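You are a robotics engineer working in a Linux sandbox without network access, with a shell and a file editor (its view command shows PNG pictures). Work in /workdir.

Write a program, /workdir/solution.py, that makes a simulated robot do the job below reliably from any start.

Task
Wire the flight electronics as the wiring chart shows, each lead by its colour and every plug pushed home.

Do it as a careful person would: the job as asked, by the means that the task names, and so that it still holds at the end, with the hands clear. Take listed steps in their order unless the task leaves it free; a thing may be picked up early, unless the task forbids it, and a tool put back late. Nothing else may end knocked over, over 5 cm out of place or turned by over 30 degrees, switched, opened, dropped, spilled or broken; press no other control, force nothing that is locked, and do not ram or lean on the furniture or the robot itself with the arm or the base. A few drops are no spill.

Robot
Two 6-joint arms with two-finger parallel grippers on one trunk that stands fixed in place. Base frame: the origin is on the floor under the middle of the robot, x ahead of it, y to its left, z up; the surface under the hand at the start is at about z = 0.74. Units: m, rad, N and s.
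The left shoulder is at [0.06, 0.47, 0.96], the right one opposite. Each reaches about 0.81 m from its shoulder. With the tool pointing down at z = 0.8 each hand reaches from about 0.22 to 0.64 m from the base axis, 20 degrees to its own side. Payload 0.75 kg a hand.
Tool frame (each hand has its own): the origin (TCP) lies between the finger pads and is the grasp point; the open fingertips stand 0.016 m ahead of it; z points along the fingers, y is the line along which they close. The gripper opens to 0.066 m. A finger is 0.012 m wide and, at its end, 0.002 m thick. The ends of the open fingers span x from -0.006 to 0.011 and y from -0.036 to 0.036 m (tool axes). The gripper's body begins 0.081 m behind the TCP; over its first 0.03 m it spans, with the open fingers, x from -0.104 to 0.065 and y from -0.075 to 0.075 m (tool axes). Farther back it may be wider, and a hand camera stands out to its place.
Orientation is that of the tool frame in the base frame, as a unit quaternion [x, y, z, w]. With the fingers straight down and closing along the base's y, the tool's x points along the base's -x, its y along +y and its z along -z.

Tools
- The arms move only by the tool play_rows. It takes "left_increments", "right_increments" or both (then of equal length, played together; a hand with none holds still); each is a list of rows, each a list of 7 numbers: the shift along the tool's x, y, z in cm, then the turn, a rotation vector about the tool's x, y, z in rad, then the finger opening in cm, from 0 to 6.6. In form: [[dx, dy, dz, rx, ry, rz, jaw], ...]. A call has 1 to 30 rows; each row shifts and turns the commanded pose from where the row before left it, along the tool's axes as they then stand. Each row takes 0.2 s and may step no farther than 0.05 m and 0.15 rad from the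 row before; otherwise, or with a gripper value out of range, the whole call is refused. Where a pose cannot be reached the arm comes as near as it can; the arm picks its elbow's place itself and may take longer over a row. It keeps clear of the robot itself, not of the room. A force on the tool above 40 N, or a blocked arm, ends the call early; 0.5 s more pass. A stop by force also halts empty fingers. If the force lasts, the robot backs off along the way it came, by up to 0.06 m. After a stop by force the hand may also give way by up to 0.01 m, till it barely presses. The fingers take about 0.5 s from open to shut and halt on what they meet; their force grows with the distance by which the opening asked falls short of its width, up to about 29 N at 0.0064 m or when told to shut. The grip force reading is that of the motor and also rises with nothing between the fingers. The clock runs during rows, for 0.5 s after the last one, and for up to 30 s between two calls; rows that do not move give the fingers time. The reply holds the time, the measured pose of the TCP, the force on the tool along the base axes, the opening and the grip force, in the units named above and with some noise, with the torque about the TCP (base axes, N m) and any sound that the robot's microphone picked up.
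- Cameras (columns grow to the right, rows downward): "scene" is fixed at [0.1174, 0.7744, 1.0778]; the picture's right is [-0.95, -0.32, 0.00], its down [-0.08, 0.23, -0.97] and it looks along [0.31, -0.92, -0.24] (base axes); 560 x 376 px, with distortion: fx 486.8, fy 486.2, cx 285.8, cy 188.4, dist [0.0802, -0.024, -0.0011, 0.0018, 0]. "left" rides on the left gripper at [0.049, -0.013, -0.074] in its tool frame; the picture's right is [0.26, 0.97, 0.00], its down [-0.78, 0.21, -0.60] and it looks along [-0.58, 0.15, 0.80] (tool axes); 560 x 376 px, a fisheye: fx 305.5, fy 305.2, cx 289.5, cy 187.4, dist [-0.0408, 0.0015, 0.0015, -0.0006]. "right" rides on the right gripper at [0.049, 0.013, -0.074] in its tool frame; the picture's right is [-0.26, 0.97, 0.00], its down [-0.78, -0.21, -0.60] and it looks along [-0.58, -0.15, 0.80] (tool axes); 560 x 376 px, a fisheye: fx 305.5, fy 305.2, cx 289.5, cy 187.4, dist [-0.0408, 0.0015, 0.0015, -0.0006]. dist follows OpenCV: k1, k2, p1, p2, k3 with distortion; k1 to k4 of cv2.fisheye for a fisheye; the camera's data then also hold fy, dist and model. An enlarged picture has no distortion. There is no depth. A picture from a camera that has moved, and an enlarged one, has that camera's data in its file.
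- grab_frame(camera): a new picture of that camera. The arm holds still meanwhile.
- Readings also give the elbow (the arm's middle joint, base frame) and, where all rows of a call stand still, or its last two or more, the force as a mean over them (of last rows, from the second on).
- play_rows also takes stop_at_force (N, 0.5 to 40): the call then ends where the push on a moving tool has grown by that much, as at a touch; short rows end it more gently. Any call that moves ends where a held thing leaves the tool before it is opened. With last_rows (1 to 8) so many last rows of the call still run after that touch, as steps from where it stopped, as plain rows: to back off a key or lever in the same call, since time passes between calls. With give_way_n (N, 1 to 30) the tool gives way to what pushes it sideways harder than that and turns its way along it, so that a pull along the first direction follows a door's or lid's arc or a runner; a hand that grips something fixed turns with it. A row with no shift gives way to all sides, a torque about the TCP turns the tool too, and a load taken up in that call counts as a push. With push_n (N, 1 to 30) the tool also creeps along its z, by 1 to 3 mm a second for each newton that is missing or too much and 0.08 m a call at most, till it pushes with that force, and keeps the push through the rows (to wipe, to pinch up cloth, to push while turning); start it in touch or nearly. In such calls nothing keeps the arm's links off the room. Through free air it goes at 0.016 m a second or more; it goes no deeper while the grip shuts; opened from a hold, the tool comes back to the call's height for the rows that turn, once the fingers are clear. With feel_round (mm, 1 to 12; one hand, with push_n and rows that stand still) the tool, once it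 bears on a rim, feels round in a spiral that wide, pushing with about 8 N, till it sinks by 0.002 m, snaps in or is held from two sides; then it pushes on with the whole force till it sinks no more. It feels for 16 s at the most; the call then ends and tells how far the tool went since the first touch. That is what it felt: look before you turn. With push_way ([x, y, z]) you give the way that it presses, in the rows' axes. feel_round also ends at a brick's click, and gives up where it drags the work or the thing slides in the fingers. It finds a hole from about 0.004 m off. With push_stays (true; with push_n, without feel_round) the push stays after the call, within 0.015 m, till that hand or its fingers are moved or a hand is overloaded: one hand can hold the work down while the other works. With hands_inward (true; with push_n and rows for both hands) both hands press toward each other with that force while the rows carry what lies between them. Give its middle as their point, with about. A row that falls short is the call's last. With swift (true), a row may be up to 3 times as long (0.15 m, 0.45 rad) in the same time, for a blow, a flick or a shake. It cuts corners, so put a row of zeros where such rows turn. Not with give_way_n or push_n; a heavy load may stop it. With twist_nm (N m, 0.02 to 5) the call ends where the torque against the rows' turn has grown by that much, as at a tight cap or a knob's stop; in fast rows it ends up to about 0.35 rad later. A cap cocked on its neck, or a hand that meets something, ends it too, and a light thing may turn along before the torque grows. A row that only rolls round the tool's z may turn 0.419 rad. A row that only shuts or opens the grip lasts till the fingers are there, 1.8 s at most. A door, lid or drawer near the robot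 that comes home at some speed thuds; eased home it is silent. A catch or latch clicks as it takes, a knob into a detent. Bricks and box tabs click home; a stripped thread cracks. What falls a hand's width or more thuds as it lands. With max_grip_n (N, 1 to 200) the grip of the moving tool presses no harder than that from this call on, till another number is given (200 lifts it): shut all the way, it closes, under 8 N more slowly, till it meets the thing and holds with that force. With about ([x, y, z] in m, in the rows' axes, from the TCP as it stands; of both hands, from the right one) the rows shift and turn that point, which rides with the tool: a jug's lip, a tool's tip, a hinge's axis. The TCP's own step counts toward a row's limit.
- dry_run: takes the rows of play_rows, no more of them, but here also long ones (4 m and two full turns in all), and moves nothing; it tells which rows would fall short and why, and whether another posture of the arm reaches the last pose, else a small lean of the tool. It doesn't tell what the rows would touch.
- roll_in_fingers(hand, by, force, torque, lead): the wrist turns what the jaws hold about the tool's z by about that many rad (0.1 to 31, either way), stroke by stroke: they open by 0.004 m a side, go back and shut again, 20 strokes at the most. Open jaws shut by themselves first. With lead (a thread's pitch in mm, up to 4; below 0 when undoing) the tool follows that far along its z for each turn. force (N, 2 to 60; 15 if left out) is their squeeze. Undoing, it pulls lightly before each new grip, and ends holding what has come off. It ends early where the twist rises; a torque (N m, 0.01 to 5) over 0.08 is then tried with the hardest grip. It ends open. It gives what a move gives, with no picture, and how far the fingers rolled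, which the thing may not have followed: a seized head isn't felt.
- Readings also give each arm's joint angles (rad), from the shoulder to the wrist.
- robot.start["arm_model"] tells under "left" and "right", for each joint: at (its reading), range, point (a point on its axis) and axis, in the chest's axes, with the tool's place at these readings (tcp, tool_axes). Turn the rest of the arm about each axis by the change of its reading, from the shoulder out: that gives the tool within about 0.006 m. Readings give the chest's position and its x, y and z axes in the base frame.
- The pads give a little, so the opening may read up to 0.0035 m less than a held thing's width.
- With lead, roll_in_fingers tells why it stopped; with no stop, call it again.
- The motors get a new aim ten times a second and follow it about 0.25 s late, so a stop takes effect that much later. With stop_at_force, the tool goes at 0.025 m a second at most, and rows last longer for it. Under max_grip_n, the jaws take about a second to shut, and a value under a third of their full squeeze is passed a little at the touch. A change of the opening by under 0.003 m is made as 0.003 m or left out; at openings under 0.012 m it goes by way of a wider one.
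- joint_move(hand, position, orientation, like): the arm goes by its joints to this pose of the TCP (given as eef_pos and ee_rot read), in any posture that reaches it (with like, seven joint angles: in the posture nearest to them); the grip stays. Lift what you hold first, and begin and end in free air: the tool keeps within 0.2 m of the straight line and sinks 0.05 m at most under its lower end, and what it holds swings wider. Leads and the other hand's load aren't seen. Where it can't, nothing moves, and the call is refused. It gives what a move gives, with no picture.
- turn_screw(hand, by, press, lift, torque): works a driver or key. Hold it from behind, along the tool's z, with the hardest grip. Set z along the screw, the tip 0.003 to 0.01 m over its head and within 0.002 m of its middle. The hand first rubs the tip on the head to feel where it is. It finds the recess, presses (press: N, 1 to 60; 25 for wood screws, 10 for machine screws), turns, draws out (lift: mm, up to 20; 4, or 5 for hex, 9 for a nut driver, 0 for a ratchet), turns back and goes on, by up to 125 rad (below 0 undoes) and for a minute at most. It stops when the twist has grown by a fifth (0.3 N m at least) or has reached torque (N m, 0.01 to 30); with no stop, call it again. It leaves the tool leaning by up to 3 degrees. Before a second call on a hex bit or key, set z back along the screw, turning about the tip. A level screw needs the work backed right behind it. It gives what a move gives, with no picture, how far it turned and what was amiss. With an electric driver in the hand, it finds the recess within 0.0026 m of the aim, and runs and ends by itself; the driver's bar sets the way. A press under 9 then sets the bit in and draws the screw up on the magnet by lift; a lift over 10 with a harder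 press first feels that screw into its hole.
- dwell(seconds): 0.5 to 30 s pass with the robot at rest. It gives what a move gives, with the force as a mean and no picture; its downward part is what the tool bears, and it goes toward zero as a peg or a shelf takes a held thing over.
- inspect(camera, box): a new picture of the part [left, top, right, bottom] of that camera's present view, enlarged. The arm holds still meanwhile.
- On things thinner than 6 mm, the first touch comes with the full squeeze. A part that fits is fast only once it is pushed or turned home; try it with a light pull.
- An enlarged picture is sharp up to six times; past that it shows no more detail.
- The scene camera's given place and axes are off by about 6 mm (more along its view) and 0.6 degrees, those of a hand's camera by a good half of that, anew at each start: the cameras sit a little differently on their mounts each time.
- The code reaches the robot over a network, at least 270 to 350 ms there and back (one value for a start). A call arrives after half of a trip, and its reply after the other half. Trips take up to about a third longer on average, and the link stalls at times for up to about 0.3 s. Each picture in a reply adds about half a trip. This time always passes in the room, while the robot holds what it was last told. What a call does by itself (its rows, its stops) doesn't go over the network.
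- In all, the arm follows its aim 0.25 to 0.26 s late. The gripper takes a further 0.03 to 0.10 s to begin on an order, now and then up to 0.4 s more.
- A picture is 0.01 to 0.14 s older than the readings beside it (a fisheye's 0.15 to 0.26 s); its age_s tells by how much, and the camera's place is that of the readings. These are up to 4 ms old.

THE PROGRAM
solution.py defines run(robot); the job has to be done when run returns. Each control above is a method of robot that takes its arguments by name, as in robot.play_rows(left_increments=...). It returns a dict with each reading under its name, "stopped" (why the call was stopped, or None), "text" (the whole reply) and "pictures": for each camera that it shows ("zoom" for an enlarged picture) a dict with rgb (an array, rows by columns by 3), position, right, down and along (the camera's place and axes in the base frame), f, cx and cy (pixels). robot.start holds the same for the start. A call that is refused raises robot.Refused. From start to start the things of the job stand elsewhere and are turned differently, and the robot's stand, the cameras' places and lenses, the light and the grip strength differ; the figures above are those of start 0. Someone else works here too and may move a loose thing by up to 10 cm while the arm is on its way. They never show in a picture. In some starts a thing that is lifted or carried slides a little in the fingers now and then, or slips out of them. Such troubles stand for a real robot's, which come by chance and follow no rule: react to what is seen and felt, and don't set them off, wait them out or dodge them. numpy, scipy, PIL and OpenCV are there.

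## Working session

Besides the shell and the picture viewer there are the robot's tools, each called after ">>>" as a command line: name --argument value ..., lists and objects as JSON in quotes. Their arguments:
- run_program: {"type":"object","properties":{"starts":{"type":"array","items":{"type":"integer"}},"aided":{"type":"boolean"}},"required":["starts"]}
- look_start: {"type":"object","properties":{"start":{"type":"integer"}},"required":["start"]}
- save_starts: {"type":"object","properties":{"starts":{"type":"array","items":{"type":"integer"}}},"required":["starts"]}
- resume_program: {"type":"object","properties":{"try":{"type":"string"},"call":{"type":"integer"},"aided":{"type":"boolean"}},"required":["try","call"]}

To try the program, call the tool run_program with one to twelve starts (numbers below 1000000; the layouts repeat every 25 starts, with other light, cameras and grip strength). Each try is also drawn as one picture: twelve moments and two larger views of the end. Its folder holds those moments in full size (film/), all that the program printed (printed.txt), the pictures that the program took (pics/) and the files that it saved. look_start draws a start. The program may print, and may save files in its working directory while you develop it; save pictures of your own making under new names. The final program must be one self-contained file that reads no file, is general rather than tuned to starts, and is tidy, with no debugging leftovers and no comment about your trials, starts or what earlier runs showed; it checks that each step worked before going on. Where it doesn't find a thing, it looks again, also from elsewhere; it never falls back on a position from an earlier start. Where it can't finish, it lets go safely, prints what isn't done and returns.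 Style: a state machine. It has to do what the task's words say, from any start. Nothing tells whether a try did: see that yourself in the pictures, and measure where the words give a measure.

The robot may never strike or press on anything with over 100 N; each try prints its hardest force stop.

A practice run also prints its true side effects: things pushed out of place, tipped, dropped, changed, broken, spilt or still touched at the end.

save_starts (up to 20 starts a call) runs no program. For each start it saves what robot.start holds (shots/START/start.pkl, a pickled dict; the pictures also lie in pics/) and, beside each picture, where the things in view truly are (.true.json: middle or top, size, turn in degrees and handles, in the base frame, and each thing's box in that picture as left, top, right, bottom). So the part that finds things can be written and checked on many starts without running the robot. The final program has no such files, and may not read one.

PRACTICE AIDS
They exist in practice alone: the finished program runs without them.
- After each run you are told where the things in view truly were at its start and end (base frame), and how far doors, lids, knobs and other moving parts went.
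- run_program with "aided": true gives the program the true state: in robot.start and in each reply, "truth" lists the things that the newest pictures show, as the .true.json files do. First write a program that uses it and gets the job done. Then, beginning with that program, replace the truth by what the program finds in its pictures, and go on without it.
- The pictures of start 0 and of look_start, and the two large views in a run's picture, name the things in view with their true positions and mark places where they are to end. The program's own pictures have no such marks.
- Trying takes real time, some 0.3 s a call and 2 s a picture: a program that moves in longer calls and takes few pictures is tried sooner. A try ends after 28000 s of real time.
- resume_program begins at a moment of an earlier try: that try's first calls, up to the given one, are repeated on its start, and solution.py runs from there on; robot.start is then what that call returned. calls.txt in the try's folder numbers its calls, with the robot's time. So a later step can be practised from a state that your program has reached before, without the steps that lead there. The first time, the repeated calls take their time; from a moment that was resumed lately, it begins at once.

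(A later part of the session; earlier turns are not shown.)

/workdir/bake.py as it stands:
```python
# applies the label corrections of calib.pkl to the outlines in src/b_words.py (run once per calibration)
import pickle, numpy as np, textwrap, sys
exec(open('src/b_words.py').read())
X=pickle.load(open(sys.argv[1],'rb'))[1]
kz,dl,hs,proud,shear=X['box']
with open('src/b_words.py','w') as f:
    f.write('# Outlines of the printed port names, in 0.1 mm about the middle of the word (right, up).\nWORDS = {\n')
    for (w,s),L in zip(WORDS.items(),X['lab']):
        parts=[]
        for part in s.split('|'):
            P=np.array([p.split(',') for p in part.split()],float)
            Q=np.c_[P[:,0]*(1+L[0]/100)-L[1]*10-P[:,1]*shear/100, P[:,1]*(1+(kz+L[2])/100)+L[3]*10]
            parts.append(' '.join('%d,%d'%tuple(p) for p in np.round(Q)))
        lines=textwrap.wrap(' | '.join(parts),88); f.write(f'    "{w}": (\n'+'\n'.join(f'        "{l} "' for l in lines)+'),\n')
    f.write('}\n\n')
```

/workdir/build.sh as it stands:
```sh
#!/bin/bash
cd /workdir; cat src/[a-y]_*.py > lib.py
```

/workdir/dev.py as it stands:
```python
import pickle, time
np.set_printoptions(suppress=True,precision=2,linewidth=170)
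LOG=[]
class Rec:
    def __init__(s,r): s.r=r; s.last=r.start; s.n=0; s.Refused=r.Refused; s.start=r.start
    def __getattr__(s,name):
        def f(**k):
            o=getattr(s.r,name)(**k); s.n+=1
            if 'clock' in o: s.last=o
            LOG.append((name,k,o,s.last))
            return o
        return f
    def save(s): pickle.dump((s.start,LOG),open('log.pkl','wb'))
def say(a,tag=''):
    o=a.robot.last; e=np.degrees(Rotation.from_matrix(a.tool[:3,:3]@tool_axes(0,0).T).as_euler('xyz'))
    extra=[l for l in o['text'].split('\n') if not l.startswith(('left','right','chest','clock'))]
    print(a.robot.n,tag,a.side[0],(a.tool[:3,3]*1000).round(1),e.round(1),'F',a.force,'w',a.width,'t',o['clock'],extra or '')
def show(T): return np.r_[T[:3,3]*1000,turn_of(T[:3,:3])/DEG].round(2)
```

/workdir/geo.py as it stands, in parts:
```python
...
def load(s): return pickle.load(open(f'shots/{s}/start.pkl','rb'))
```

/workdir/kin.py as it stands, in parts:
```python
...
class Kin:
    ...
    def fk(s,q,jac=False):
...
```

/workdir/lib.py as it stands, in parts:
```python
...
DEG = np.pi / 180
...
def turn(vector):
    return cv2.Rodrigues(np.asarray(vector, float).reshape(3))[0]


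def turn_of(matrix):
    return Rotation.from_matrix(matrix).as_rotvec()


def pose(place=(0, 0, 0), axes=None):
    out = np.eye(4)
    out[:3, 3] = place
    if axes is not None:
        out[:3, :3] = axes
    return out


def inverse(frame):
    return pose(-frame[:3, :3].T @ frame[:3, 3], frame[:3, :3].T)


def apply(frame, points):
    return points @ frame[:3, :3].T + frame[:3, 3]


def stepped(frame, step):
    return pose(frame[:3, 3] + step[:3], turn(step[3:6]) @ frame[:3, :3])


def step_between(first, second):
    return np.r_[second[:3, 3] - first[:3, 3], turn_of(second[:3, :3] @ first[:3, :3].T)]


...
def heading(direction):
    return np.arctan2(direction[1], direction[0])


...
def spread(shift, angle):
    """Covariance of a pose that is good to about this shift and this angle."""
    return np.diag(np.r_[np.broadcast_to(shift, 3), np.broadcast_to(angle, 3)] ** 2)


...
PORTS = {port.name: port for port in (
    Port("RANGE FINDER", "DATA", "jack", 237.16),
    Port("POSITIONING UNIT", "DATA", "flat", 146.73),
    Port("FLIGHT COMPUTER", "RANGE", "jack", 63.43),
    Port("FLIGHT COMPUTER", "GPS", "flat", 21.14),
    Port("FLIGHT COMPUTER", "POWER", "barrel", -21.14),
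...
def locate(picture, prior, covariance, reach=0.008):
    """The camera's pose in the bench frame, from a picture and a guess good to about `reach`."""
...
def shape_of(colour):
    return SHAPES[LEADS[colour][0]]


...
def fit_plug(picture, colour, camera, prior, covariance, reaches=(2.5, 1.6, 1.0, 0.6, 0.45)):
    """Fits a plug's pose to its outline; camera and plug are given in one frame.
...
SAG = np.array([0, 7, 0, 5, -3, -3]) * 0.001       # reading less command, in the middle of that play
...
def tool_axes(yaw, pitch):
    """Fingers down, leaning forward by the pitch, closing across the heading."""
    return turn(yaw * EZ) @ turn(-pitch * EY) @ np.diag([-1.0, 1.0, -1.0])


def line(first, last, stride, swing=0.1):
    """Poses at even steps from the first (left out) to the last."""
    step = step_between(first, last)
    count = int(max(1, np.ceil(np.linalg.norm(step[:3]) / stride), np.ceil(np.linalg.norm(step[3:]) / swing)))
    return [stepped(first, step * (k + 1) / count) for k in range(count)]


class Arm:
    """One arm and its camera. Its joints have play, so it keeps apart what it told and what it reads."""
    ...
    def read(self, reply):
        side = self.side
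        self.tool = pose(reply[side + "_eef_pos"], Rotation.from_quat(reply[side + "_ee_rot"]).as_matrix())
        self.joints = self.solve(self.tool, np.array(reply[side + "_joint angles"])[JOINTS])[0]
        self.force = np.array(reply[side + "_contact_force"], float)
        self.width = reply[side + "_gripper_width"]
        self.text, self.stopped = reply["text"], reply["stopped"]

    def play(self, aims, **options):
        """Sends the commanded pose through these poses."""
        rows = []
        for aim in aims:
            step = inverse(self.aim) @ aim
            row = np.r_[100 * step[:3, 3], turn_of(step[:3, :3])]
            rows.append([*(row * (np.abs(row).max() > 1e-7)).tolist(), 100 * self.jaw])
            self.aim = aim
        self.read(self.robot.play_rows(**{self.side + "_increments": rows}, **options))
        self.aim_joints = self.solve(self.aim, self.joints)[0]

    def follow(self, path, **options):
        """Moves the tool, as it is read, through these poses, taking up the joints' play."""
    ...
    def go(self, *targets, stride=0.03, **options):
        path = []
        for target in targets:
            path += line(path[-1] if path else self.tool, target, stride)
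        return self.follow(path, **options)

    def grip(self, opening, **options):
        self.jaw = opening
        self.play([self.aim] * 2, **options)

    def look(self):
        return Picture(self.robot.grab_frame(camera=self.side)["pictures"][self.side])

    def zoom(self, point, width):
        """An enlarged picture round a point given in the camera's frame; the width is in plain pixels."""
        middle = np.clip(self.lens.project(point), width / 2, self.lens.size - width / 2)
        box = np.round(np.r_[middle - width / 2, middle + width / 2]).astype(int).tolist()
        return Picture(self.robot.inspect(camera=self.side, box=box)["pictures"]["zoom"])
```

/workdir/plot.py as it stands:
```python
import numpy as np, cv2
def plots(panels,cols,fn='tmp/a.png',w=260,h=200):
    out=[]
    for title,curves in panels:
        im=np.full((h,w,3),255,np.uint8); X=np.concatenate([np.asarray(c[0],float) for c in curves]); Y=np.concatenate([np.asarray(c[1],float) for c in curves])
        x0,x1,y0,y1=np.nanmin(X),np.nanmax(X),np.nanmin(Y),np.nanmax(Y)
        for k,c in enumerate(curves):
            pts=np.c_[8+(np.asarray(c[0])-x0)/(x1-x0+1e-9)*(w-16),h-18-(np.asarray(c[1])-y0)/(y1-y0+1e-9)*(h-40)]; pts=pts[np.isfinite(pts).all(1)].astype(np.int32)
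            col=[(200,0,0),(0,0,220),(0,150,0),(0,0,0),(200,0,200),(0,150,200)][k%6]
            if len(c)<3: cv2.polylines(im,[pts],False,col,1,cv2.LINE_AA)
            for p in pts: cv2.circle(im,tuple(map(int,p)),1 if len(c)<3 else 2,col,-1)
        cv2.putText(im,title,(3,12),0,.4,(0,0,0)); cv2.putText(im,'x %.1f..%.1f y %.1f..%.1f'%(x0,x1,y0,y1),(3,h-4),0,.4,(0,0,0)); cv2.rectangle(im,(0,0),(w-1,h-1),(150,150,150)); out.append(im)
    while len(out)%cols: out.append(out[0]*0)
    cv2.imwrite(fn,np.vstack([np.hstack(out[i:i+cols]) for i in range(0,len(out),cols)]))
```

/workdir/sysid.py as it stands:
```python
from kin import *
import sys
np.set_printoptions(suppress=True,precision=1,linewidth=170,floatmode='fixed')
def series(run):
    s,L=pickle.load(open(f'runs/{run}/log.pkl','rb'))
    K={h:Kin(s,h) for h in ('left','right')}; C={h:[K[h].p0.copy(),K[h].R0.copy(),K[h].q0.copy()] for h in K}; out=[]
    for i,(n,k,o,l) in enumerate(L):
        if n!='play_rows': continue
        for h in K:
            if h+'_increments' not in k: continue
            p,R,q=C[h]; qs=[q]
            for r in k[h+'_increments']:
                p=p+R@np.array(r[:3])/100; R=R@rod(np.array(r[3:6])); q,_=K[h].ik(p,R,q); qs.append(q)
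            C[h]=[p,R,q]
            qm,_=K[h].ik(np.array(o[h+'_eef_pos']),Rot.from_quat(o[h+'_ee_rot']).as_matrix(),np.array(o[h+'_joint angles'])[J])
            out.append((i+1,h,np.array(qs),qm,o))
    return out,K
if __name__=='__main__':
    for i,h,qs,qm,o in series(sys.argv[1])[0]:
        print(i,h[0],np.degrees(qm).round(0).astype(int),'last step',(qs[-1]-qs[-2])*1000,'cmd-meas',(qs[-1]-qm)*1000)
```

View /workdir/tmp/a.png

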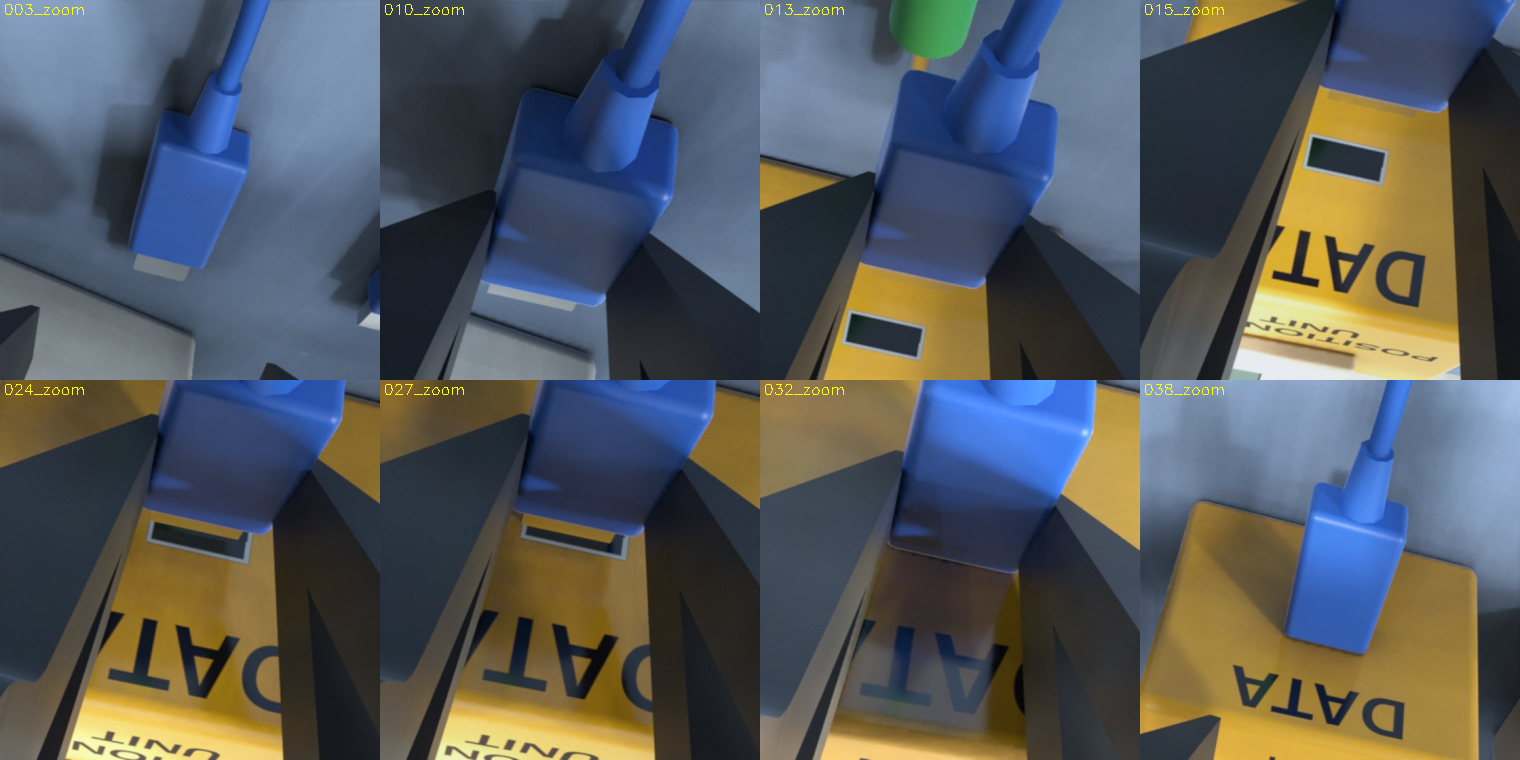

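```bash
cd /workdir
python sysid.py 010_start0; python sysid.py 008_start0 | head -60; cat runs/010_start0/calls.txt | tr '\n' ';'; ls -la --time-style=full-iso runs/010_start0/ runs/010_start0/pics | head -30
```

```text
1 l [ 42  31 105 -45  36  92] last step [ -0.0  51.4   5.4 -53.3 -40.8  66.4] cmd-meas [ -1.2   5.0  12.3 -17.6  -4.2  12.0]
4 l [ 43  35 107 -57  33 106] last step [  6.0  21.4  12.3 -74.5 -15.1  86.5] cmd-meas [ -0.0   5.1  14.5 -21.7  -5.2  12.3]
6 l [ 42  36 105 -53  33 102] last step [ -4.5   9.4 -12.0  20.8   3.1 -21.8] cmd-meas [ -1.3   9.3  -5.9 -17.2   9.7  13.1]
7 l [ 42  36 105 -53  33 102] last step [0.0 0.0 0.0 0.0 0.0 0.0] cmd-meas [ -1.3   8.0  -5.4 -15.9   7.3  16.5]
10 l [ 50  36  97 -44  34  85] last step [ 13.3  19.1 -32.6  16.6  -5.2 -38.6] cmd-meas [  1.5  11.7 -10.3 -10.9  -1.4   4.6]
14 l [ 48  38  94 -41  34  80] last step [ -7.3   6.9 -12.0  17.4   0.7 -24.9] cmd-meas [-4.2  8.5 -8.3  0.6 -1.4 -8.3]
16 l [ 47  38  92 -37  34  75] last step [ -6.7   5.0 -13.5  17.6   4.3 -24.2] cmd-meas [ -0.8   9.0 -10.8  -5.7   8.2   2.2]
18 l [ 46  39  90 -37  35  74] last step [ -4.3   6.9 -15.2   7.9   5.4 -10.2] cmd-meas [-3.4  8.3 -7.6 -5.8  2.7 -0.5]
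20 l [ 46  40  89 -35  35  72] last step [ -4.9   3.4  -7.6  10.0   1.2 -14.6] cmd-meas [ -3.3   7.6  -6.3 -11.7   4.1   4.0]
22 l [ 46  41  87 -33  37  70] last step [0.0 0.0 0.0 0.0 0.0 0.0] cmd-meas [  3.3  -9.5  28.9 -45.3 -21.9  45.4]
24 l [ 44  43  82 -28  40  62] last step [0.0 0.0 0.0 0.0 0.0 0.0] cmd-meas [  29.1  -44.7  110.8 -133.9  -81.3  170.4]
26 l [ 44  42  83 -28  40  63] last step [0.0 0.0 0.0 0.0 0.0 0.0] cmd-meas [  28.6  -42.3  104.5 -127.2  -74.0  165.1]
28 l [ 44  42  83 -28  40  62] last step [0.0 0.0 0.0 0.0 0.0 0.0] cmd-meas [  29.0  -42.6  105.0 -132.8  -75.7  169.9]
30 l [ 45  35  85 -26  45  60] last step [  4.6 -20.9   4.2   9.0  16.2  -8.7] cmd-meas [  35.5  -67.8  115.5 -107.2  -66.8  146.7]
1 l [ 49  35  94 -31  38  71] last step [-21.1  60.0   4.8 -95.9 -81.6  74.7] cmd-meas [ -1.5   5.9   8.5 -13.8  -2.5   9.7]
2 l [ 49  35  94 -31  38  72] last step [ -2.0   6.0   9.0 -13.4  -2.4   9.1] cmd-meas [ -1.2   9.0   7.0 -13.1   3.0   8.8]
3 l [ 49  35  95 -31  38  73] last step [ 2.4  4.0 -4.0  5.2  4.0  4.8] cmd-meas [ 1.3  8.7  1.7 -5.4  7.7  2.6]
5 l [ 49  35  95 -31  38  73] last step [ 2.4  4.0 -4.0  5.2  4.0  4.8] cmd-meas [ 2.9  8.6 -2.3 -4.2  7.6  1.5]
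7 l [ 49  36  95 -31  38  73] last step [ 2.4  4.0 -4.0  5.2  4.0  4.8] cmd-meas [ 4.7  9.4 -5.9 -8.8  9.0 11.1]
9 l [ 49  36  94 -30  39  73] last step [ 2.4  4.0 -4.0  5.2  4.0  4.8] cmd-meas [  3.6   5.3  -2.1 -10.2   0.4  11.7]
11 l [ 50  36  94 -30  39  74] last step [ 2.4  4.0 -4.0  5.2  4.0  4.8] cmd-meas [ 0.5  6.1 -3.5 -6.4  0.7  4.6]
13 l [ 50  36  94 -30  39  74] last step [ 2.4  4.0 -4.0  5.2  4.0  4.8] cmd-meas [ 2.1  7.2 -4.4 -7.6  3.6  7.4]
15 l [ 50  37  93 -29  39  74] last step [ 2.4  4.0 -4.0  5.2  4.0  4.8] cmd-meas [  1.9   5.3   0.5 -15.2  -0.7   9.0]
17 l [ 50  37  93 -29  39  74] last step [0.0 0.0 0.0 0.0 0.0 0.0] cmd-meas [  2.1   6.0  -1.3 -12.2   3.3   8.0]
19 l [ 50  37  93 -30  39  74] last step [-2.4 -4.0  4.0 -5.2 -4.0 -4.8] cmd-meas [-1.0  0.8  5.1 -4.8 -2.2 -0.2]
21 l [ 50  37  93 -30  39  74] last step [-2.4 -4.0  4.0 -5.2 -4.0 -4.8] cmd-meas [ -2.4  -3.0   8.7 -11.4  -2.7   2.4]
23 l [ 50  37  93 -30  39  73] last step [-2.4 -4.0  4.0 -5.2 -4.0 -4.8] cmd-meas [ -1.4  -7.5  12.0 -13.3  -4.0   6.1]
25 l [ 50  37  94 -31  39  73] last step [-2.4 -4.0  4.0 -5.2 -4.0 -4.8] cmd-meas [ -3.6 -10.2  11.5  -9.8  -3.8   3.8]
27 l [ 49  37  94 -31  38  73] last step [-2.4 -4.0  4.0 -5.2 -4.0 -4.8] cmd-meas [ -1.7 -14.1   9.0  -7.2   3.5   0.2]
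29 l [ 49  37  94 -32  38  73] last step [-2.4 -4.0  4.0 -5.2 -4.0 -4.8] cmd-meas [ -2.6 -18.2   5.4  -3.1   4.7  -6.4]
31 l [ 49  37  94 -32  38  73] last step [-2.4 -4.0  4.0 -5.2 -4.0 -4.8] cmd-meas [ -4.2 -21.4   6.7  -3.1   1.6  -4.6]
33 l [ 49  36  95 -32  37  72] last step [-2.4 -4.0  4.0 -5.2 -4.0 -4.8] cmd-meas [ -0.9 -21.3   9.9 -13.1   1.7   3.8]
35 l [ 49  36  95 -32  37  72] last step [-2.4 -4.0  4.0 -5.2 -4.0 -4.8] cmd-meas [  0.1 -22.9  11.7 -18.7  -1.8   8.8]
37 l [ 49  36  95 -33  37  72] last step [-2.4 -4.0  4.0 -5.2 -4.0 -4.8] cmd-meas [ -1.7 -18.2   1.5  -1.9   4.9  -5.1]
39 l [ 49  35  96 -33  37  71] last step [-2.4 -4.0  4.0 -5.2 -4.0 -4.8] cmd-meas [ -0.0 -17.9   4.1  -8.5   3.8   1.3]
41 l [ 49  35  96 -33  37  71] last step [-2.4 -4.0  4.0 -5.2 -4.0 -4.8] cmd-meas [ -1.8 -20.4   6.5 -14.6   1.8   5.5]
43 l [ 48  35  96 -34  36  71] last step [-2.4 -4.0  4.0 -5.2 -4.0 -4.8] cmd-meas [ -2.8 -18.8   4.8  -4.5   3.2  -2.6]
45 l [ 48  35  96 -33  36  70] last step [-2.4 -4.0  4.0 -5.2 -4.0 -4.8] cmd-meas [ -2.0 -18.1   7.1 -14.3   1.2   5.6]
47 l [ 48  35  96 -33  36  70] last step [-2.4 -4.0  4.0 -5.2 -4.0 -4.8] cmd-meas [ -4.3 -21.3  10.3 -17.9  -4.2  10.2]
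49 l [ 48  35  96 -34  36  71] last step [ 2.4  4.0 -4.0  5.2  4.0  4.8] cmd-meas [ -0.1 -16.2   4.8  -7.2   3.2  -0.5]
51 l [ 48  35  96 -34  36  71] last step [ 2.4  4.0 -4.0  5.2  4.0  4.8] cmd-meas [  2.0 -11.9  -0.6  -6.1   4.5   5.5]
53 l [ 48  35  96 -33  36  71] last step [ 2.4  4.0 -4.0  5.2  4.0  4.8] cmd-meas [ 3.1 -7.1 -4.5 -7.7  4.6  9.0]
55 l [ 49  35  96 -33  37  71] last step [ 2.4  4.0 -4.0  5.2  4.0  4.8] cmd-meas [ 1.2 -3.5 -4.8 -4.2 -1.9  5.5]
57 l [ 49  35  96 -33  37  72] last step [ 2.4  4.0 -4.0  5.2  4.0  4.8] cmd-meas [-0.9  0.1 -5.8 -0.8 -0.8 -4.0]
59 l [ 49  35  96 -33  37  72] last step [ 2.4  4.0 -4.0  5.2  4.0  4.8] cmd-meas [  1.0   4.8 -10.6   2.9   6.5  -1.4]
61 l [ 49  35  95 -32  38  72] last step [ 2.4  4.0 -4.0  5.2  4.0  4.8] cmd-meas [ 2.7  7.7 -6.3 -6.0  0.5  8.6]
63 l [ 49  35  95 -32  38  72] last step [ 2.4  4.0 -4.0  5.2  4.0  4.8] cmd-meas [ 2.0  8.9 -8.8 -2.9  4.8  7.4]
65 l [ 49  35  95 -31  38  72] last step [ 2.4  4.0 -4.0  5.2  4.0  4.8] cmd-meas [  1.9   8.4  -5.0 -11.3   0.4  12.0]
67 l [ 49  35  95 -31  38  73] last step [ 2.4  4.0 -4.0  5.2  4.0  4.8] cmd-meas [ 1.3 10.0 -8.9 -3.9  5.1  1.4]
69 l [ 49  36  95 -31  38  73] last step [ 2.4  4.0 -4.0  5.2  4.0  4.8] cmd-meas [ 3.4  8.7 -8.1 -7.7  6.7  9.0]
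71 l [ 50  36  95 -31  38  74] last step [ 2.4  4.0 -4.0  5.2  4.0  4.8] cmd-meas [  1.1   9.7 -10.6  -0.6  10.0  -2.6]
73 l [ 50  36  94 -30  39  74] last step [ 2.4  4.0 -4.0  5.2  4.0  4.8] cmd-meas [-0.0  4.8 -2.8 -5.8  0.5  1.5]
75 l [ 50  36  94 -30  39  74] last step [ 2.4  4.0 -4.0  5.2  4.0  4.8] cmd-meas [ 0.6  7.0 -6.7 -5.9  5.2  3.9]
77 l [ 50  36  94 -30  39  75] last step [ 2.4  4.0 -4.0  5.2  4.0  4.8] cmd-meas [  1.8   8.6 -10.0  -1.4   7.3  -4.1]
79 l [ 50  37  94 -29  39  75] last step [ 2.4  4.0 -4.0  5.2  4.0  4.8] cmd-meas [  2.9   9.1 -10.0  -6.2   9.4   1.2]
81 l [ 50  37  94 -29  39  75] last step [0.0 0.0 0.0 0.0 0.0 0.0] cmd-meas [  3.4   9.5 -10.6  -6.7  12.1   3.5]
83 l [ 50  37  93 -29  40  75] last step [0.0 0.0 0.0 0.0 0.0 0.0] cmd-meas [ 0.2  4.5 -4.3 -6.0 -0.4  2.5]
85 l [ 29  -7 122  -6  57  32] last step [-53.0 -68.5  12.3  31.5  67.6 -80.8] cmd-meas [ 0.3 -7.6 -5.1 -6.3 21.3  1.7]
86 r [ 60  48  75 -50  47  92] last step [ 16.6  96.2 -84.7 -76.6   2.8  71.6] cmd-meas [ 6.0  2.1 -6.9 -3.6 -2.6 10.3]
87 r [ 61  48  74 -50  47  93] last step [  5.3   2.4 -11.3  -3.3  -2.3   9.9] cmd-meas [ 5.5 -0.9 -1.8  0.4 -4.6  2.0]
88 r [ 61  49  74 -50  47  93] last step [ 2.4  4.0 -4.0  5.2 -4.0 -4.8] cmd-meas [ 5.6 -1.8 -1.3  5.9 -7.3 -3.8]
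90 r [ 61  49  74 -50  47  93] last step [ 2.4  4.0 -4.0  5.2 -4.0 -4.8] cmd-meas [ 4.5  1.5 -3.0  8.0 -4.9 -5.3]
92 r [ 61  49  74 -49  47  92] last step [ 2.4  4.0 -4.0  5.2 -4.0 -4.8] cmd-meas [ 3.1  0.4 -4.1  5.3 -3.6  1.7]
94 r [ 61  49  73 -49  47  92] last step [ 2.4  4.0 -4.0  5.2 -4.0 -4.8] cmd-meas [ 4.0  1.3  0.2  7.1 -5.7  0.7]
96 r [ 62  49  73 -49  46  92] last step [ 2.4  4.0 -4.0  5.2 -4.0 -4.8] cmd-meas [ 4.6  3.6 -2.6  1.4 -7.6  2.9]
98 r [ 62  50  73 -48  46  92] last step [ 2.4  4.0 -4.0  5.2 -4.0 -4.8] cmd-meas [ 2.8  1.8 -3.2  5.8 -9.4 -2.8]
100 r [ 62  50  73 -48  46  91] last step [ 2.4  4.0 -4.0  5.2 -4.0 -4.8] cmd-meas [  3.4   1.0  -2.8   0.1 -11.4  -0.5]
102 r [ 62  50  73 -48  46  91] last step [0.0 0.0 0.0 0.0 0.0 0.0] cmd-meas [ 3.2  0.3 -2.1  0.1 -8.3  2.3]
104 r [ 62  50  73 -48  46  91] last step [-2.4 -4.0  4.0 -5.2  4.0  4.8] cmd-meas [ 0.7 -4.6  4.1 -5.9 -3.4  7.6]
106 r [ 62  50  73 -48  46  91] last step [-2.4 -4.0  4.0 -5.2  4.0  4.8] cmd-meas [-1.3 -8.2  7.1  0.6 -0.9  5.1]
108 r [ 62  50  72 -48  46  91] last step [-2.4 -4.0  4.0 -5.2  4.0  4.8] cmd-meas [  0.1 -12.9  12.8  -5.5  -2.1  12.2]
110 r [ 62  50  73 -49  46  92] last step [-2.4 -4.0  4.0 -5.2  4.0  4.8] cmd-meas [ -0.3 -16.2   9.8   2.3   1.9   3.8]
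112 r [ 61  50  73 -49  47  92] last step [-2.4 -4.0  4.0 -5.2  4.0  4.8] cmd-meas [ -1.1 -20.5  11.6   1.0  -0.3   4.8]
114 r [ 61  50  73 -50  47  92] last step [-2.4 -4.0  4.0 -5.2  4.0  4.8] cmd-meas [ -1.1 -24.0  11.5   0.1  -5.2   6.8]
1 3.3 s play_rows;2 3.6 s grab_frame;3 4.2 s inspect;4 5.8 s play_rows;5 6.1 s grab_frame;6 7.8 s play_rows;7 9.2 s play_rows;8 9.5 s grab_frame;9 10.0 s inspect;10 13.0 s play_rows;11 13.3 s inspect;12 13.8 s grab_frame;13 14.4 s inspect;14 16.2 s play_rows;15 16.5 s inspect;16 18.1 s play_rows;17 18.5 s inspect;18 19.9 s play_rows;19 20.2 s inspect;20 21.6 s play_rows;21 21.9 s inspect;22 23.9 s play_rows;23 24.2 s inspect;24 33.6 s play_rows;25 33.9 s inspect;26 35.6 s play_rows;27 35.9 s inspect;28 38.4 s play_rows;29 38.7 s inspect;30 41.1 s play_rows;31 41.4 s grab_frame;32 41.9 s inspect;runs/010_start0/:
total 18180
drwxr-xr-x  4 agent agent     4096 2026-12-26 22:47:12.246936960 +0000 .
drwxr-xr-x 10 agent agent     4096 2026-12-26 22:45:39.054933554 +0000 ..
-rw-r--r--  1 agent agent      602 1970-01-01 00:00:00.000000000 +0000 calls.txt
drwxr-xr-x  2 agent agent     4096 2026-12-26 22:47:12.238936960 +0000 film
-rw-r--r--  1 agent agent  1210316 1970-01-01 00:00:00.000000000 +0000 film.png
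-rw-r--r--  1 agent agent 17331360 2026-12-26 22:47:04.030936660 +0000 log.pkl
drwxr-xr-x  2 agent agent     4096 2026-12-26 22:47:04.009335218 +0000 pics
-rw-r--r--  1 agent agent     3949 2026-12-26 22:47:00.806936542 +0000 printed.txt
-rw-r--r--  1 agent agent    39564 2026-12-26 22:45:39.062674361 +0000 solution.py
-rw-r--r--  1 agent agent      440 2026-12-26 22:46:27.429513818 +0000 state.pkl

runs/010_start0/pics:
total 6632
drwxr-xr-x 2 agent agent   4096 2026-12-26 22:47:04.009335218 +0000 .
drwxr-xr-x 4 agent agent   4096 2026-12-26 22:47:12.246936960 +0000 ..
-rw-r--r-- 1 agent agent    273 1970-01-01 00:00:00.000000000 +0000 000_left.json
-rw-r--r-- 1 agent agent 288540 1970-01-01 00:00:00.000000000 +0000 000_left.png
-rw-r--r-- 1 agent agent    278 1970-01-01 00:00:00.000000000 +0000 000_right.json
-rw-r--r-- 1 agent agent 263738 1970-01-01 00:00:00.000000000 +0000 000_right.png
-rw-r--r-- 1 agent agent    276 1970-01-01 00:00:00.000000000 +0000 000_scene.json
-rw-r--r-- 1 agent agent 280233 1970-01-01 00:00:00.000000000 +0000 000_scene.png
-rw-r--r-- 1 agent agent    275 1970-01-01 00:00:00.000000000 +0000 002_left.json
-rw-r--r-- 1 agent agent 260772 1970-01-01 00:00:00.000000000 +0000 002_left.png
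-rw-r--r-- 1 agent agent    197 1970-01-01 00:00:00.000000000 +0000 003_zoom.json
-rw-r--r-- 1 agent agent 332571 1970-01-01 00:00:00.000000000 +0000 003_zoom.png
-rw-r--r-- 1 agent agent    274 1970-01-01 00:00:00.000000000 +0000 006_left.json
-rw-r--r-- 1 agent agent 252931 1970-01-01 00:00:00.000000000 +0000 006_left.png
-rw-r--r-- 1 agent agent    273 1970-01-01 00:00:00.000000000 +0000 009_left.jsonException ignored on flushing sys.stdout:
BrokenPipeError: [Errno 32] Broken pipe
```

```bash
cd /workdir && cat > stiff.py <<'EOF'
from sysid import *
np.set_printoptions(precision=2)
import plot
for run in ('008_start0','006_start0','007_start0','009_start0'):
    S,K=series(run)
    for h in ('left','right'):
        D=[];T=[]
        for i,hh,qs,qm,o in S:
            if hh!=h or o['stopped'] or 'reach' in o['text']: continue
            if run.startswith('008') and i==85: continue
            p,R,Jm=K[h].fk(qm,True); tau=-Jm.T@np.r_[o[h+'_contact_force'],o[h+'_torque']]
            D.append(qs[-1]-qm); T.append(tau)
        if len(D)<5: continue
        D=np.array(D);T=np.array(T)
        print(run,h,len(D))
        for j in range(6):
            k,c=np.polyfit(D[:,j],T[:,j],1); k2=1/np.polyfit(T[:,j],D[:,j],1)[0]
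            print('   j',j,'k %.1f (%.1f) c %.2f res %.2f  tau range %.2f..%.2f'%(k,k2,c,np.std(T[:,j]-k*D[:,j]-c),T[:,j].min(),T[:,j].max()))
S,K=series('010_start0')
for i,hh,qs,qm,o in S:
    p,R,Jm=K[hh].fk(qm,True); print(i,-Jm.T@np.r_[o[hh+'_contact_force'],o[hh+'_torque']],o[hh+'_contact_force'],o[hh+'_torque'],(qs[-1]-qm)*1000)
EOF
python stiff.py
```

```text
008_start0 left 43
   j 0 k 235.5 (520.0) c 0.06 res 0.58  tau range -1.04..1.60
   j 1 k 40.6 (133.2) c -0.18 res 0.72  tau range -1.86..2.14
   j 2 k 309.0 (395.1) c -0.45 res 1.17  tau range -3.43..3.49
   j 3 k -10.7 (-109.2) c -0.14 res 0.16  tau range -0.43..0.20
   j 4 k -118.2 (-1196.4) c 0.14 res 1.42  tau range -1.82..2.35
   j 5 k 4.3 (49.9) c -0.03 res 0.07  tau range -0.13..0.14
008_start0 right 44
   j 0 k 420.3 (882.8) c -0.56 res 0.90  tau range -2.37..1.98
   j 1 k 57.4 (81.4) c 0.31 res 0.48  tau range -2.15..1.08
   j 2 k 295.5 (370.6) c -1.88 res 1.01  tau range -3.33..3.42
   j 3 k -21.0 (-116.8) c -0.06 res 0.22  tau range -0.50..0.29
   j 4 k 294.5 (581.3) c 1.54 res 1.44  tau range -2.58..3.20
   j 5 k -6.3 (-13.5) c 0.02 res 0.04  tau range -0.12..0.12
006_start0 left 13
   j 0 k 47.6 (1151.7) c 0.01 res 0.57  tau range -0.75..1.47
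   j 1 k 112.6 (185.0) c -0.06 res 1.31  tau range -3.83..2.23
   j 2 k 258.2 (369.0) c 0.26 res 1.42  tau range -3.97..3.37
   j 3 k -7.8 (-60.6) c -0.11 res 0.20  tau range -0.41..0.28
   j 4 k 119.4 (792.3) c -0.70 res 1.34  tau range -2.40..2.54
   j 5 k -1.3 (-31.5) c 0.01 res 0.05  tau range -0.07..0.09
006_start0 right 16
   j 0 k -2.7 (-68.4) c -0.04 res 0.65  tau range -1.01..1.50
   j 1 k 4.9 (83.5) c -1.20 res 1.88  tau range -3.84..2.05
   j 2 k -1.0 (-96.8) c -0.78 res 2.19  tau range -3.33..3.32
   j 3 k -0.0 (-1.7) c -0.01 res 0.18  tau range -0.26..0.33
   j 4 k 0.6 (22.1) c -0.44 res 0.99  tau range -1.93..1.70
   j 5 k 0.0 (0.1) c 0.02 res 0.06  tau range -0.06..0.13
007_start0 right 17
   j 0 k 166.8 (306.3) c 0.43 res 0.36  tau range -0.54..1.11
   j 1 k 68.1 (152.7) c -0.54 res 0.81  tau range -3.06..0.71
   j 2 k 240.4 (339.2) c -0.81 res 1.33  tau range -3.52..3.39
   j 3 k -2.0 (-134.2) c -0.12 res 0.19  tau range -0.44..0.18
   j 4 k -39.5 (-1043.4) c -0.44 res 1.30  tau range -1.93..2.26
   j 5 k -2.3 (-12.5) c 0.02 res 0.05  tau range -0.08..0.08
009_start0 left 7
   j 0 k -31.2 (-214.5) c 0.22 res 0.30  tau range -0.24..0.73
   j 1 k 47.6 (184.5) c -0.50 res 1.02  tau range -2.79..1.04
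   j 2 k 302.4 (315.8) c 0.12 res 0.57  tau range -3.52..3.53
   j 3 k 18.1 (40.2) c 0.15 res 0.10  tau range -0.25..0.17
   j 4 k -75.9 (-864.9) c 0.00 res 1.49  tau range -2.24..2.26
   j 5 k -5.2 (-30.5) c 0.05 res 0.06  tau range -0.10..0.06
009_start0 right 12
   j 0 k 45.3 (512.4) c 0.35 res 0.47  tau range -0.53..1.03
   j 1 k 21.4 (85.1) c -0.56 res 0.45  tau range -2.08..0.05
   j 2 k 294.0 (330.4) c -1.05 res 0.92  tau range -3.77..3.54
   j 3 k 1.2 (36.4) c -0.10 res 0.09  tau range -0.23..0.11
   j 4 k 3.1 (36466.7) c 0.12 res 1.76  tau range -2.65..2.22
   j 5 k 0.2 (18.6) c 0.04 res 0.03  tau range -0.02..0.08
1 [-0.52  2.12  1.71  0.16  0.19 -0.09] [0.7, -2.2, 4.2] [0.16, 0.09, 0.2] [ -1.17   5.00  12.30 -17.59  -4.23  11.99]
4 [-0.05  2.27  1.76  0.28 -0.04 -0.09] [1.4, -1.5, 4.3] [0.15, 0.03, 0.2] [ -0.03   5.13  14.45 -21.74  -5.20  12.28]
6 [ 0.75 -0.34 -3.16 -0.39 -1.33  0.09] [-7.4, 6.9, 3.2] [-0.15, -0.05, -0.2] [ -1.30   9.28  -5.88 -17.18   9.67  13.07]
7 [ 0.52 -0.02 -2.63 -0.36 -1.12  0.05] [-6.7, 5.8, 3.4] [-0.16, -0.02, -0.16] [ -1.35   7.96  -5.44 -15.94   7.34  16.48]
10 [ 0.73  0.29 -2.70 -0.42 -1.76 -0.09] [-6.8, 7.3, 4.1] [0.16, 0.07, 0.2] [  1.48  11.68 -10.29 -10.91  -1.36   4.63]
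14 [ 0.53 -0.60 -3.40 -0.38 -1.74  0.03] [-7.8, 8.0, 2.4] [0.01, -0.07, -0.03] [-4.23  8.52 -8.29  0.57 -1.37 -8.26]
16 [ 0.75 -0.37 -3.30 -0.26 -1.81  0.05] [-7.8, 8.4, 2.8] [-0.02, -0.1, -0.07] [ -0.84   9.02 -10.75  -5.74   8.20   2.25]
18 [ 0.47 -0.48 -3.30 -0.34 -1.64  0.06] [-8.2, 8.2, 2.4] [-0.18, -0.08, -0.17] [-3.39  8.34 -7.57 -5.80  2.72 -0.50]
20 [ 0.73 -0.80 -3.90 -0.37 -1.98  0.05] [-9.2, 9.5, 2.3] [-0.17, -0.1, -0.15] [ -3.33   7.56  -6.28 -11.68   4.09   4.04]
22 [-0.26  1.19 -6.21 -0.77 -3.89  0.06] [-20.8, 16.2, 10.2] [-0.01, -0.1, -0.07] [  3.27  -9.52  28.86 -45.33 -21.91  45.36]
24 [-0.52  3.24  3.26  0.33  1.14 -0.05] [3.9, -4.4, 4.2] [0.08, 0.05, 0.09] [  29.14  -44.71  110.85 -133.93  -81.32  170.44]
26 [-0.11  1.84  3.00  0.30  1.19 -0.08] [6.1, -5.4, 1.3] [0.2, 0.18, 0.19] [  28.61  -42.29  104.50 -127.21  -73.97  165.12]
28 [ 0.92 -0.39 -2.11 -0.04 -1.20  0.04] [-4.8, 6.1, 1.3] [-0.16, -0.13, -0.12] [  29.03  -42.65  104.96 -132.82  -75.66  169.85]
30 [-0.56 -1.00  2.53  0.27  2.19  0.08] [8.6, -7.9, -4.8] [-0.14, -0.16, -0.16] [  35.52  -67.80  115.49 -107.22  -66.78  146.71]
```

```bash
cd /workdir && python - <<'EOF'
s=open('src/e_arm.py').read()
s=s.replace('''        self.read(self.robot.play_rows(**{self.side + "_increments": rows}, **options))
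        self.aim_joints''','''        self.read(self.robot.play_rows(**{self.side + "_increments": rows}, **options))
        if self.stopped or "push_n" in options:
            self.aim, self.sag = self.tool, SAG.copy()
        self.aim_joints''')
open('src/e_arm.py','w').write(s)
EOF
./build.sh
cat > ex2.py <<'EOF'
B=pose([0.5139,-0.01956,0.741],turn([0,0,-0.236*DEG])); Bi=inverse(B)
class Eye:
    def __init__(s,a,e): s.a=a; s.e=np.array(e,float); s.mean=s.e.copy(); s.P0=spread(0.004,2*DEG); s.P=s.P0; s.at=a.tool
    def cam(s):
        c=Bi@s.a.tool@s.a.mount; return pose(c[:3,3]+s.e[:3],c[:3,:3]@turn(s.e[3:]))
    def age(s):
        d=step_between(s.at,s.a.tool); s.at=s.a.tool; rho=np.exp(-(np.linalg.norm(d[:3])+0.3*np.linalg.norm(d[3:])+0.001)/0.6)
        s.e=s.mean+rho*(s.e-s.mean); s.P=rho**2*s.P+(1-rho**2)*s.P0
    def fix(s,pic,reach):
        s.age(); f=locate(pic,s.cam(),s.P,reach); c=Bi@s.a.tool@s.a.mount
        if f.support>0.3: s.e=np.r_[f.camera[:3,3]-c[:3,3],turn_of(c[:3,:3].T@f.camera[:3,:3])]; s.P=f.covariance+spread(0.0001,0.03*DEG)
        print('   fix',(s.e*[1e3,1e3,1e3,57,57,57]).round(1),{k[-9:]:round(float(v),2) for k,v in f.labels.items()})
    def reading(s,cam):
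        d=step_between(s.cam(),cam); Rb=B[:3,:3]
        return stepped(s.a.tool@s.a.mount,np.r_[Rb@d[:3],Rb@d[3:]])@inverse(s.a.mount)
def one(E,colour,c,yaw,port,pitch):
    a=E.a; sh=shape_of(colour); port=PORTS[port]; pitch*=DEG; print('=====',colour,port.name)
    plug=Bi@pose([c[0],c[1],0],turn([0,0,yaw*DEG]))@pose([0.015,0,0]); plug[2,3]=sh.height/2
    def tool_for(plug,up=0):
        R=tool_axes(heading(plug[:3,0]),pitch)
        p=apply(plug,np.array([-0.018,0,0])); p[2]+=-sh.height/2+0.0005+0.016*np.cos(pitch)+0.011*np.sin(pitch)+up
        tip=R@[0.0025,0,0.010]
        return pose(p-[tip[0],tip[1],0],R)
    a.jaw=0.035
    a.go(E.reading(tool_for(plug,0.09)@a.mount),E.reading(tool_for(plug,0.025)@a.mount)); say(a,'hover')
    pic=a.look(); E.fix(pic,0.012)
    z=a.zoom(apply(inverse(E.cam())@plug,np.array([-0.015,0,0])),160)
    plug,c,q=fit_plug(z,colour,E.cam(),plug,spread([.005,.005,.001],[.01,.01,.1]),(6,4,3,2,1,.6,.45)); print('plug',show(plug),q)
    a.go(E.reading(tool_for(plug)@a.mount),stride=0.008); say(a,'down')
    a.grip(0); say(a,'grip')
    held=inverse(E.cam())@plug; socket=pose(port.place)
    def want(gap,up=0): return pose(port.place+[-sh.nose-gap,0,up])@inverse(held)
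    a.go(stepped(a.tool,[-0.015,0,0.04,0,0,0]),E.reading(want(0.03,0.004)),stride=0.015); say(a,'before')
    def measure(first=False):
        nonlocal held
        E.age(); z=a.zoom(apply(held,np.array([-0.002,0,0.006])),190)
        held,c,q=fit_plug(z,colour,np.eye(4),held,spread(0.003,3*DEG),(4,3,2,1,.6,.45)); E.fix(z,0.012 if first else 0.004)
        print('   held',show(a.mount@held),round(q,2),'tip',tip())
    def tip(): return show(inverse(socket)@E.cam()@held@pose([sh.nose,0,0]))
    measure(True)
    a.go(E.reading(want(0.010)),stride=0.005); say(a,'gap10'); measure()
    for gap in (0.006,0.004,0.003,0.0025,0.002):
        a.go(E.reading(want(gap)),stride=0.002); t=tip(); say(a,'gap %g %s'%(gap,t))
        if gap<0.005 and np.hypot(t[1],t[2])<0.4: break
    measure()
    way=(a.tool[:3,:3].T@B[:3,0])
    a.play([a.aim]*2,push_n=8,push_way=way.tolist(),feel_round=3); say(a,'feel %s'%tip()); measure()
    if 'snap' not in a.text:
        for k in range(16):
            a.play([stepped(a.aim,[0.002,0,0,0,0,0])]); say(a,'step %d %s'%(k,tip()))
            if 'heard' in a.text or a.stopped: break
        measure()
    a.grip(0.028); say(a,'open')
    a.play(line(a.aim,stepped(a.aim,[-0.025,0,0.07,0,0,0]),0.015)); say(a,'up')
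    E.age(); z=a.zoom(apply(inverse(E.cam()),port.place+[-0.01,0,0]),190); E.fix(z,0.006)
    p,c,q=fit_plug(z,colour,E.cam(),socket,spread(0.002,2*DEG)); print('seated',show(inverse(socket)@p),q)
def experiment(r):
    L=Eye(Arm(r,'left'),[0]*6); R=Eye(Arm(r,'right'),[0,0,0,2.5*DEG,0,0])
    one(L,'green',(0.448,0.123),3,'RANGE FINDER DATA',28)
    L.a.go(pose([0.35,0.3,0.95],tool_axes(0,0.2)))
    one(R,'red',(0.426,-0.213),7,'POWER MODULE 5 V',28)
    one(R,'yellow',(0.431,-0.069),18,'FLIGHT COMPUTER LINK',30)
    one(R,'white',(0.451,-0.332),18,'SURVEY CAMERA VIDEO',18)
def run(robot):
    r=Rec(robot)
    try: experiment(r)
    finally: r.save()
EOF
cat lib.py dev.py ex2.py > solution.py; python -c "
import solution,pickle
from solution import *
G,X=pickle.load(open('calib.pkl','rb'))
for i,h,c,rd in G[::3]:
    r=Bi@rd; print(i,h,(np.r_[c[:3,3]-r[:3,3],turn_of(r[:3,:3].T@c[:3,:3])]*[1e3,1e3,1e3,57,57,57]).round(1))
"
```

```text
006_2 left [ 1.9  1.2 -1.8 -0.2 -0.1  0.5]
006_11 left [ 1.8 -0.1 -0.   0.5  0.1  0.5]
006_20 left [ 5.2 -0.3 -0.2  0.5 -0.2  0.3]
006_29 left [13.1 -2.8  4.7  4.3 -0.4 -0.9]
006_39 right [-0.1  4.  -0.2 -1.3  1.4  0.4]
006_48 right [ 0.7  1.7 -1.5 -1.5  0.1 -0.7]
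006_57 right [ 1.3  1.7 -1.3 -1.2  0.5 -0.8]
006_66 right [ 1.3  0.6 -0.  -0.5  0.3 -0.9]
006_75 right [ 0.3  2.   0.5 -0.3  1.1 -0.3]
006_84 right [-1.9  0.7 -0.6  0.7  1.1 -0.4]
006_93 right [ 0.9 -0.4 -4.8 -2.5  0.2 -0.6]
007_8 right [ 2.   1.9 -1.4 -2.6  0.7  0.5]
007_17 right [ 1.7 -0.7 -1.3 -2.5 -0.3 -0.4]
007_26 right [ 1.5 -1.1 -1.  -2.4 -0.3 -0.5]
007_35 right [ 1.7 -1.8 -0.5 -2.2 -0.8 -0.8]
007_44 right [ 0.6  0.6 -6.  -3.   0.8  0.1]
007_54 left [ 1.1 -1.9  1.4  0.7 -0.   0.6]
009_10 left [-0.5 -0.2  0.3 -0.4 -0.3  0.2]
009_22 left [ 0.9  0.6  2.9  0.7 -0.8  0.1]
009_35 right [ 1.2  6.  -3.6 -2.5 -0.1  1.1]
009_47 right [ 0.9  0.3 -5.7 -2.9  1.3  0.8]
009_59 right [ -0.3  27.9  -9.   -6.9  -6.4 -10.3]
009_71 right [ 1.  -0.9 -2.8 -1.3  1.3 -0.4]
```

```bash
cd /workdir && sed -i 's/\[0,0,0,2.5\*DEG,0,0\]/[0.001,0,-0.002,-2.2*DEG,0,0]/' ex2.py && cat lib.py dev.py ex2.py > solution.py
```

```text
(no output)
```

>>> run_program --starts '[0]'

```text
start 0: the program ran to its end; ended at 187 s after 129 calls; force stops 3, the hardest at 40 N; side effects: none; picture: runs/011_start0/film.png
truly, at the start (base frame, m): green lead middle [0.327, 0.09, 0.742]; green plug middle [0.448, 0.123, 0.745], turned -87.0 degrees; green plug middle [0.451, 0.067, 0.745], turned -87.0 degrees; blue lead middle [0.343, 0.218, 0.742]; blue plug middle [0.452, 0.275, 0.745], turned -75.0 degrees; blue plug middle [0.466, 0.221, 0.745], turned -75.0 degrees; red lead middle [0.303, -0.2, 0.742]; red plug middle [0.419, -0.157, 0.746], turned -83.0 degrees; red plug middle [0.426, -0.213, 0.746], turned -83.0 degrees; yellow lead middle [0.306, -0.08, 0.742]; yellow plug middle [0.414, -0.016, 0.746], turned -72.0 degrees; yellow plug middle [0.431,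 -0.069, 0.746], turned -72.0 degrees; orange lead middle [0.288, -0.428, 0.742]; orange plug middle [0.401, -0.378, 0.746], turned -79.0 degrees; orange plug middle [0.412, -0.433, 0.746], turned -79.0 degrees; white lead middle [0.325, -0.344, 0.742]
truly, at the end (base frame, m): green lead middle [0.355, 0.167, 0.745]; green plug middle [0.484, 0.207, 0.746], turned -76.0 degrees; green plug middle [0.452, 0.067, 0.746], turned -125.0 degrees; blue lead middle [0.343, 0.218, 0.742]; blue plug middle [0.452, 0.275, 0.745], turned -75.0 degrees; blue plug middle [0.466, 0.221, 0.745], turned -75.0 degrees; red lead middle [0.345, -0.18, 0.742]; red plug middle [0.421, -0.151, 0.746], turned -102.0 degrees; red plug middle [0.487, -0.149, 0.748], turned -76.0 degrees; yellow lead middle [0.344, -0.085, 0.748]; yellow plug middle [0.414, -0.015, 0.746], turned -75.0 degrees; yellow plug middle [0.493, -0.077, 0.771], turned -94.0 degrees; orange lead middle [0.288, -0.428, 0.742]; orange plug middle [0.401, -0.378, 0.746], turned -79.0 degrees; orange plug middle [0.411, -0.432, 0.746], turned -79.0 degrees; white lead middle [0.341, -0.393, 0.744]
40 N', 'stopped in row 2 (right hand): it sank and bears again, or is held from two sides; the commanded pose is now the measured one']
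   fix [ 0.5 -3.6 -2.  -1.7 -2.2 -1.1] {'ERA VIDEO': 0.71}
   held [ -10.58    1.28   16.54    1.26 -159.27   -3.92] 0.4 tip [ 6.21 -1.77 -0.   -6.63 21.99 -1.58]
117 step 0 [ 6.1  -1.75 -0.   -6.59 22.   -1.81] r [ 498.8 -445.3  793.1] [-1.   2.4 -0.1] F [-7.2 -0.3  1.1] w 0.018 t 174.4 ['stops so far: 2, the hardest at 40 N']
118 step 1 [ 5.99 -1.65 -0.01 -6.59 22.34 -1.79] r [ 498.8 -445.2  793.2] [-1.   2.7 -0.1] F [-15.3  -0.3   1.5] w 0.018 t 175.5 ['stops so far: 2, the hardest at 40 N']
119 step 2 [ 6.03 -1.57 -0.09 -6.64 22.56 -1.56] r [ 498.9 -445.2  793.2] [-1.   3.   0.1] F [-17.7  -1.4   3.9] w 0.018 t 176.6 ['stops so far: 2, the hardest at 40 N']
120 step 3 [ 5.9  -1.5  -0.14 -6.69 23.   -1.31] r [ 498.9 -445.2  793.3] [-1.   3.4  0.3] F [-21.3  -0.6   5.2] w 0.018 t 177.6 ['stops so far: 2, the hardest at 40 N']
121 step 4 [ 6.01 -1.39 -0.26 -6.75 23.33 -0.95] r [ 499.1 -445.2  793.3] [-1.   3.8  0.7] F [-25.   -1.2   7.3] w 0.018 t 178.6 ['stops so far: 2, the hardest at 40 N']
122 step 5 [ 6.08 -1.17 -0.4  -6.82 23.77 -0.59] r [ 499.3 -445.1  793.3] [-1.   4.3  1. ] F [-28.2  -1.7   9.6] w 0.018 t 179.7 ['stops so far: 2, the hardest at 40 N']
123 step 6 [ 6.   -0.92 -0.52 -6.91 24.09 -0.12] r [ 499.3 -445.   793.3] [-1.   4.6  1.5] F [-32.5  -3.3  11.8] w 0.018 t 180.7 ['stops so far: 2, the hardest at 40 N']
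124 step 7 [ 5.96 -0.85 -0.56 -6.95 24.54  0.13] r [ 499.4 -445.   793.4] [-1.   5.1  1.7] F [-36.8  -3.1  14.2] w 0.018 t 181.7 ['stops so far: 2, the hardest at 40 N']
125 step 8 [ 5.3  -0.92 -0.33 -7.25 25.09  0.46] r [ 498.9 -445.1  793.8] [-1.2  5.6  2. ] F [-0.1 -0.2  3.2] w 0.018 t 182.9 ['stops so far: 3, the hardest at 40 N', 'stopped in row 1 (right hand): the force on the tool passed its limit at 40 N (the readings are from after the stop); the commanded pose is now the measured one']
   fix [ 0.7 -3.7 -1.9 -1.7 -2.6 -1.1] {'ERA VIDEO': 0.7}
   held [   4.12    1.05   31.1     1.71 -110.12   -1.83] 0.55 tip [-15.56  -4.15 -17.73  -6.69  74.3   -2.62]
127 open r [ 499.  -445.5  793.7] [-1.2  5.5  2. ] F [ 5.  -0.3  4.8] w 0.0278 t 184.9 ['stops so far: 3, the hardest at 40 N']
128 up r [ 475.1 -445.9  857.1] [-1.3  5.4  2.1] F [11.2  1.3 -3.9] w 0.0278 t 186.7 ['stops so far: 3, the hardest at 40 N']
   fix [ 1.1 -3.4 -1.3 -1.7 -3.  -1. ] {'ERA VIDEO': 0.83}
seated [0. 0. 0. 0. 0. 0.] 0.0
```

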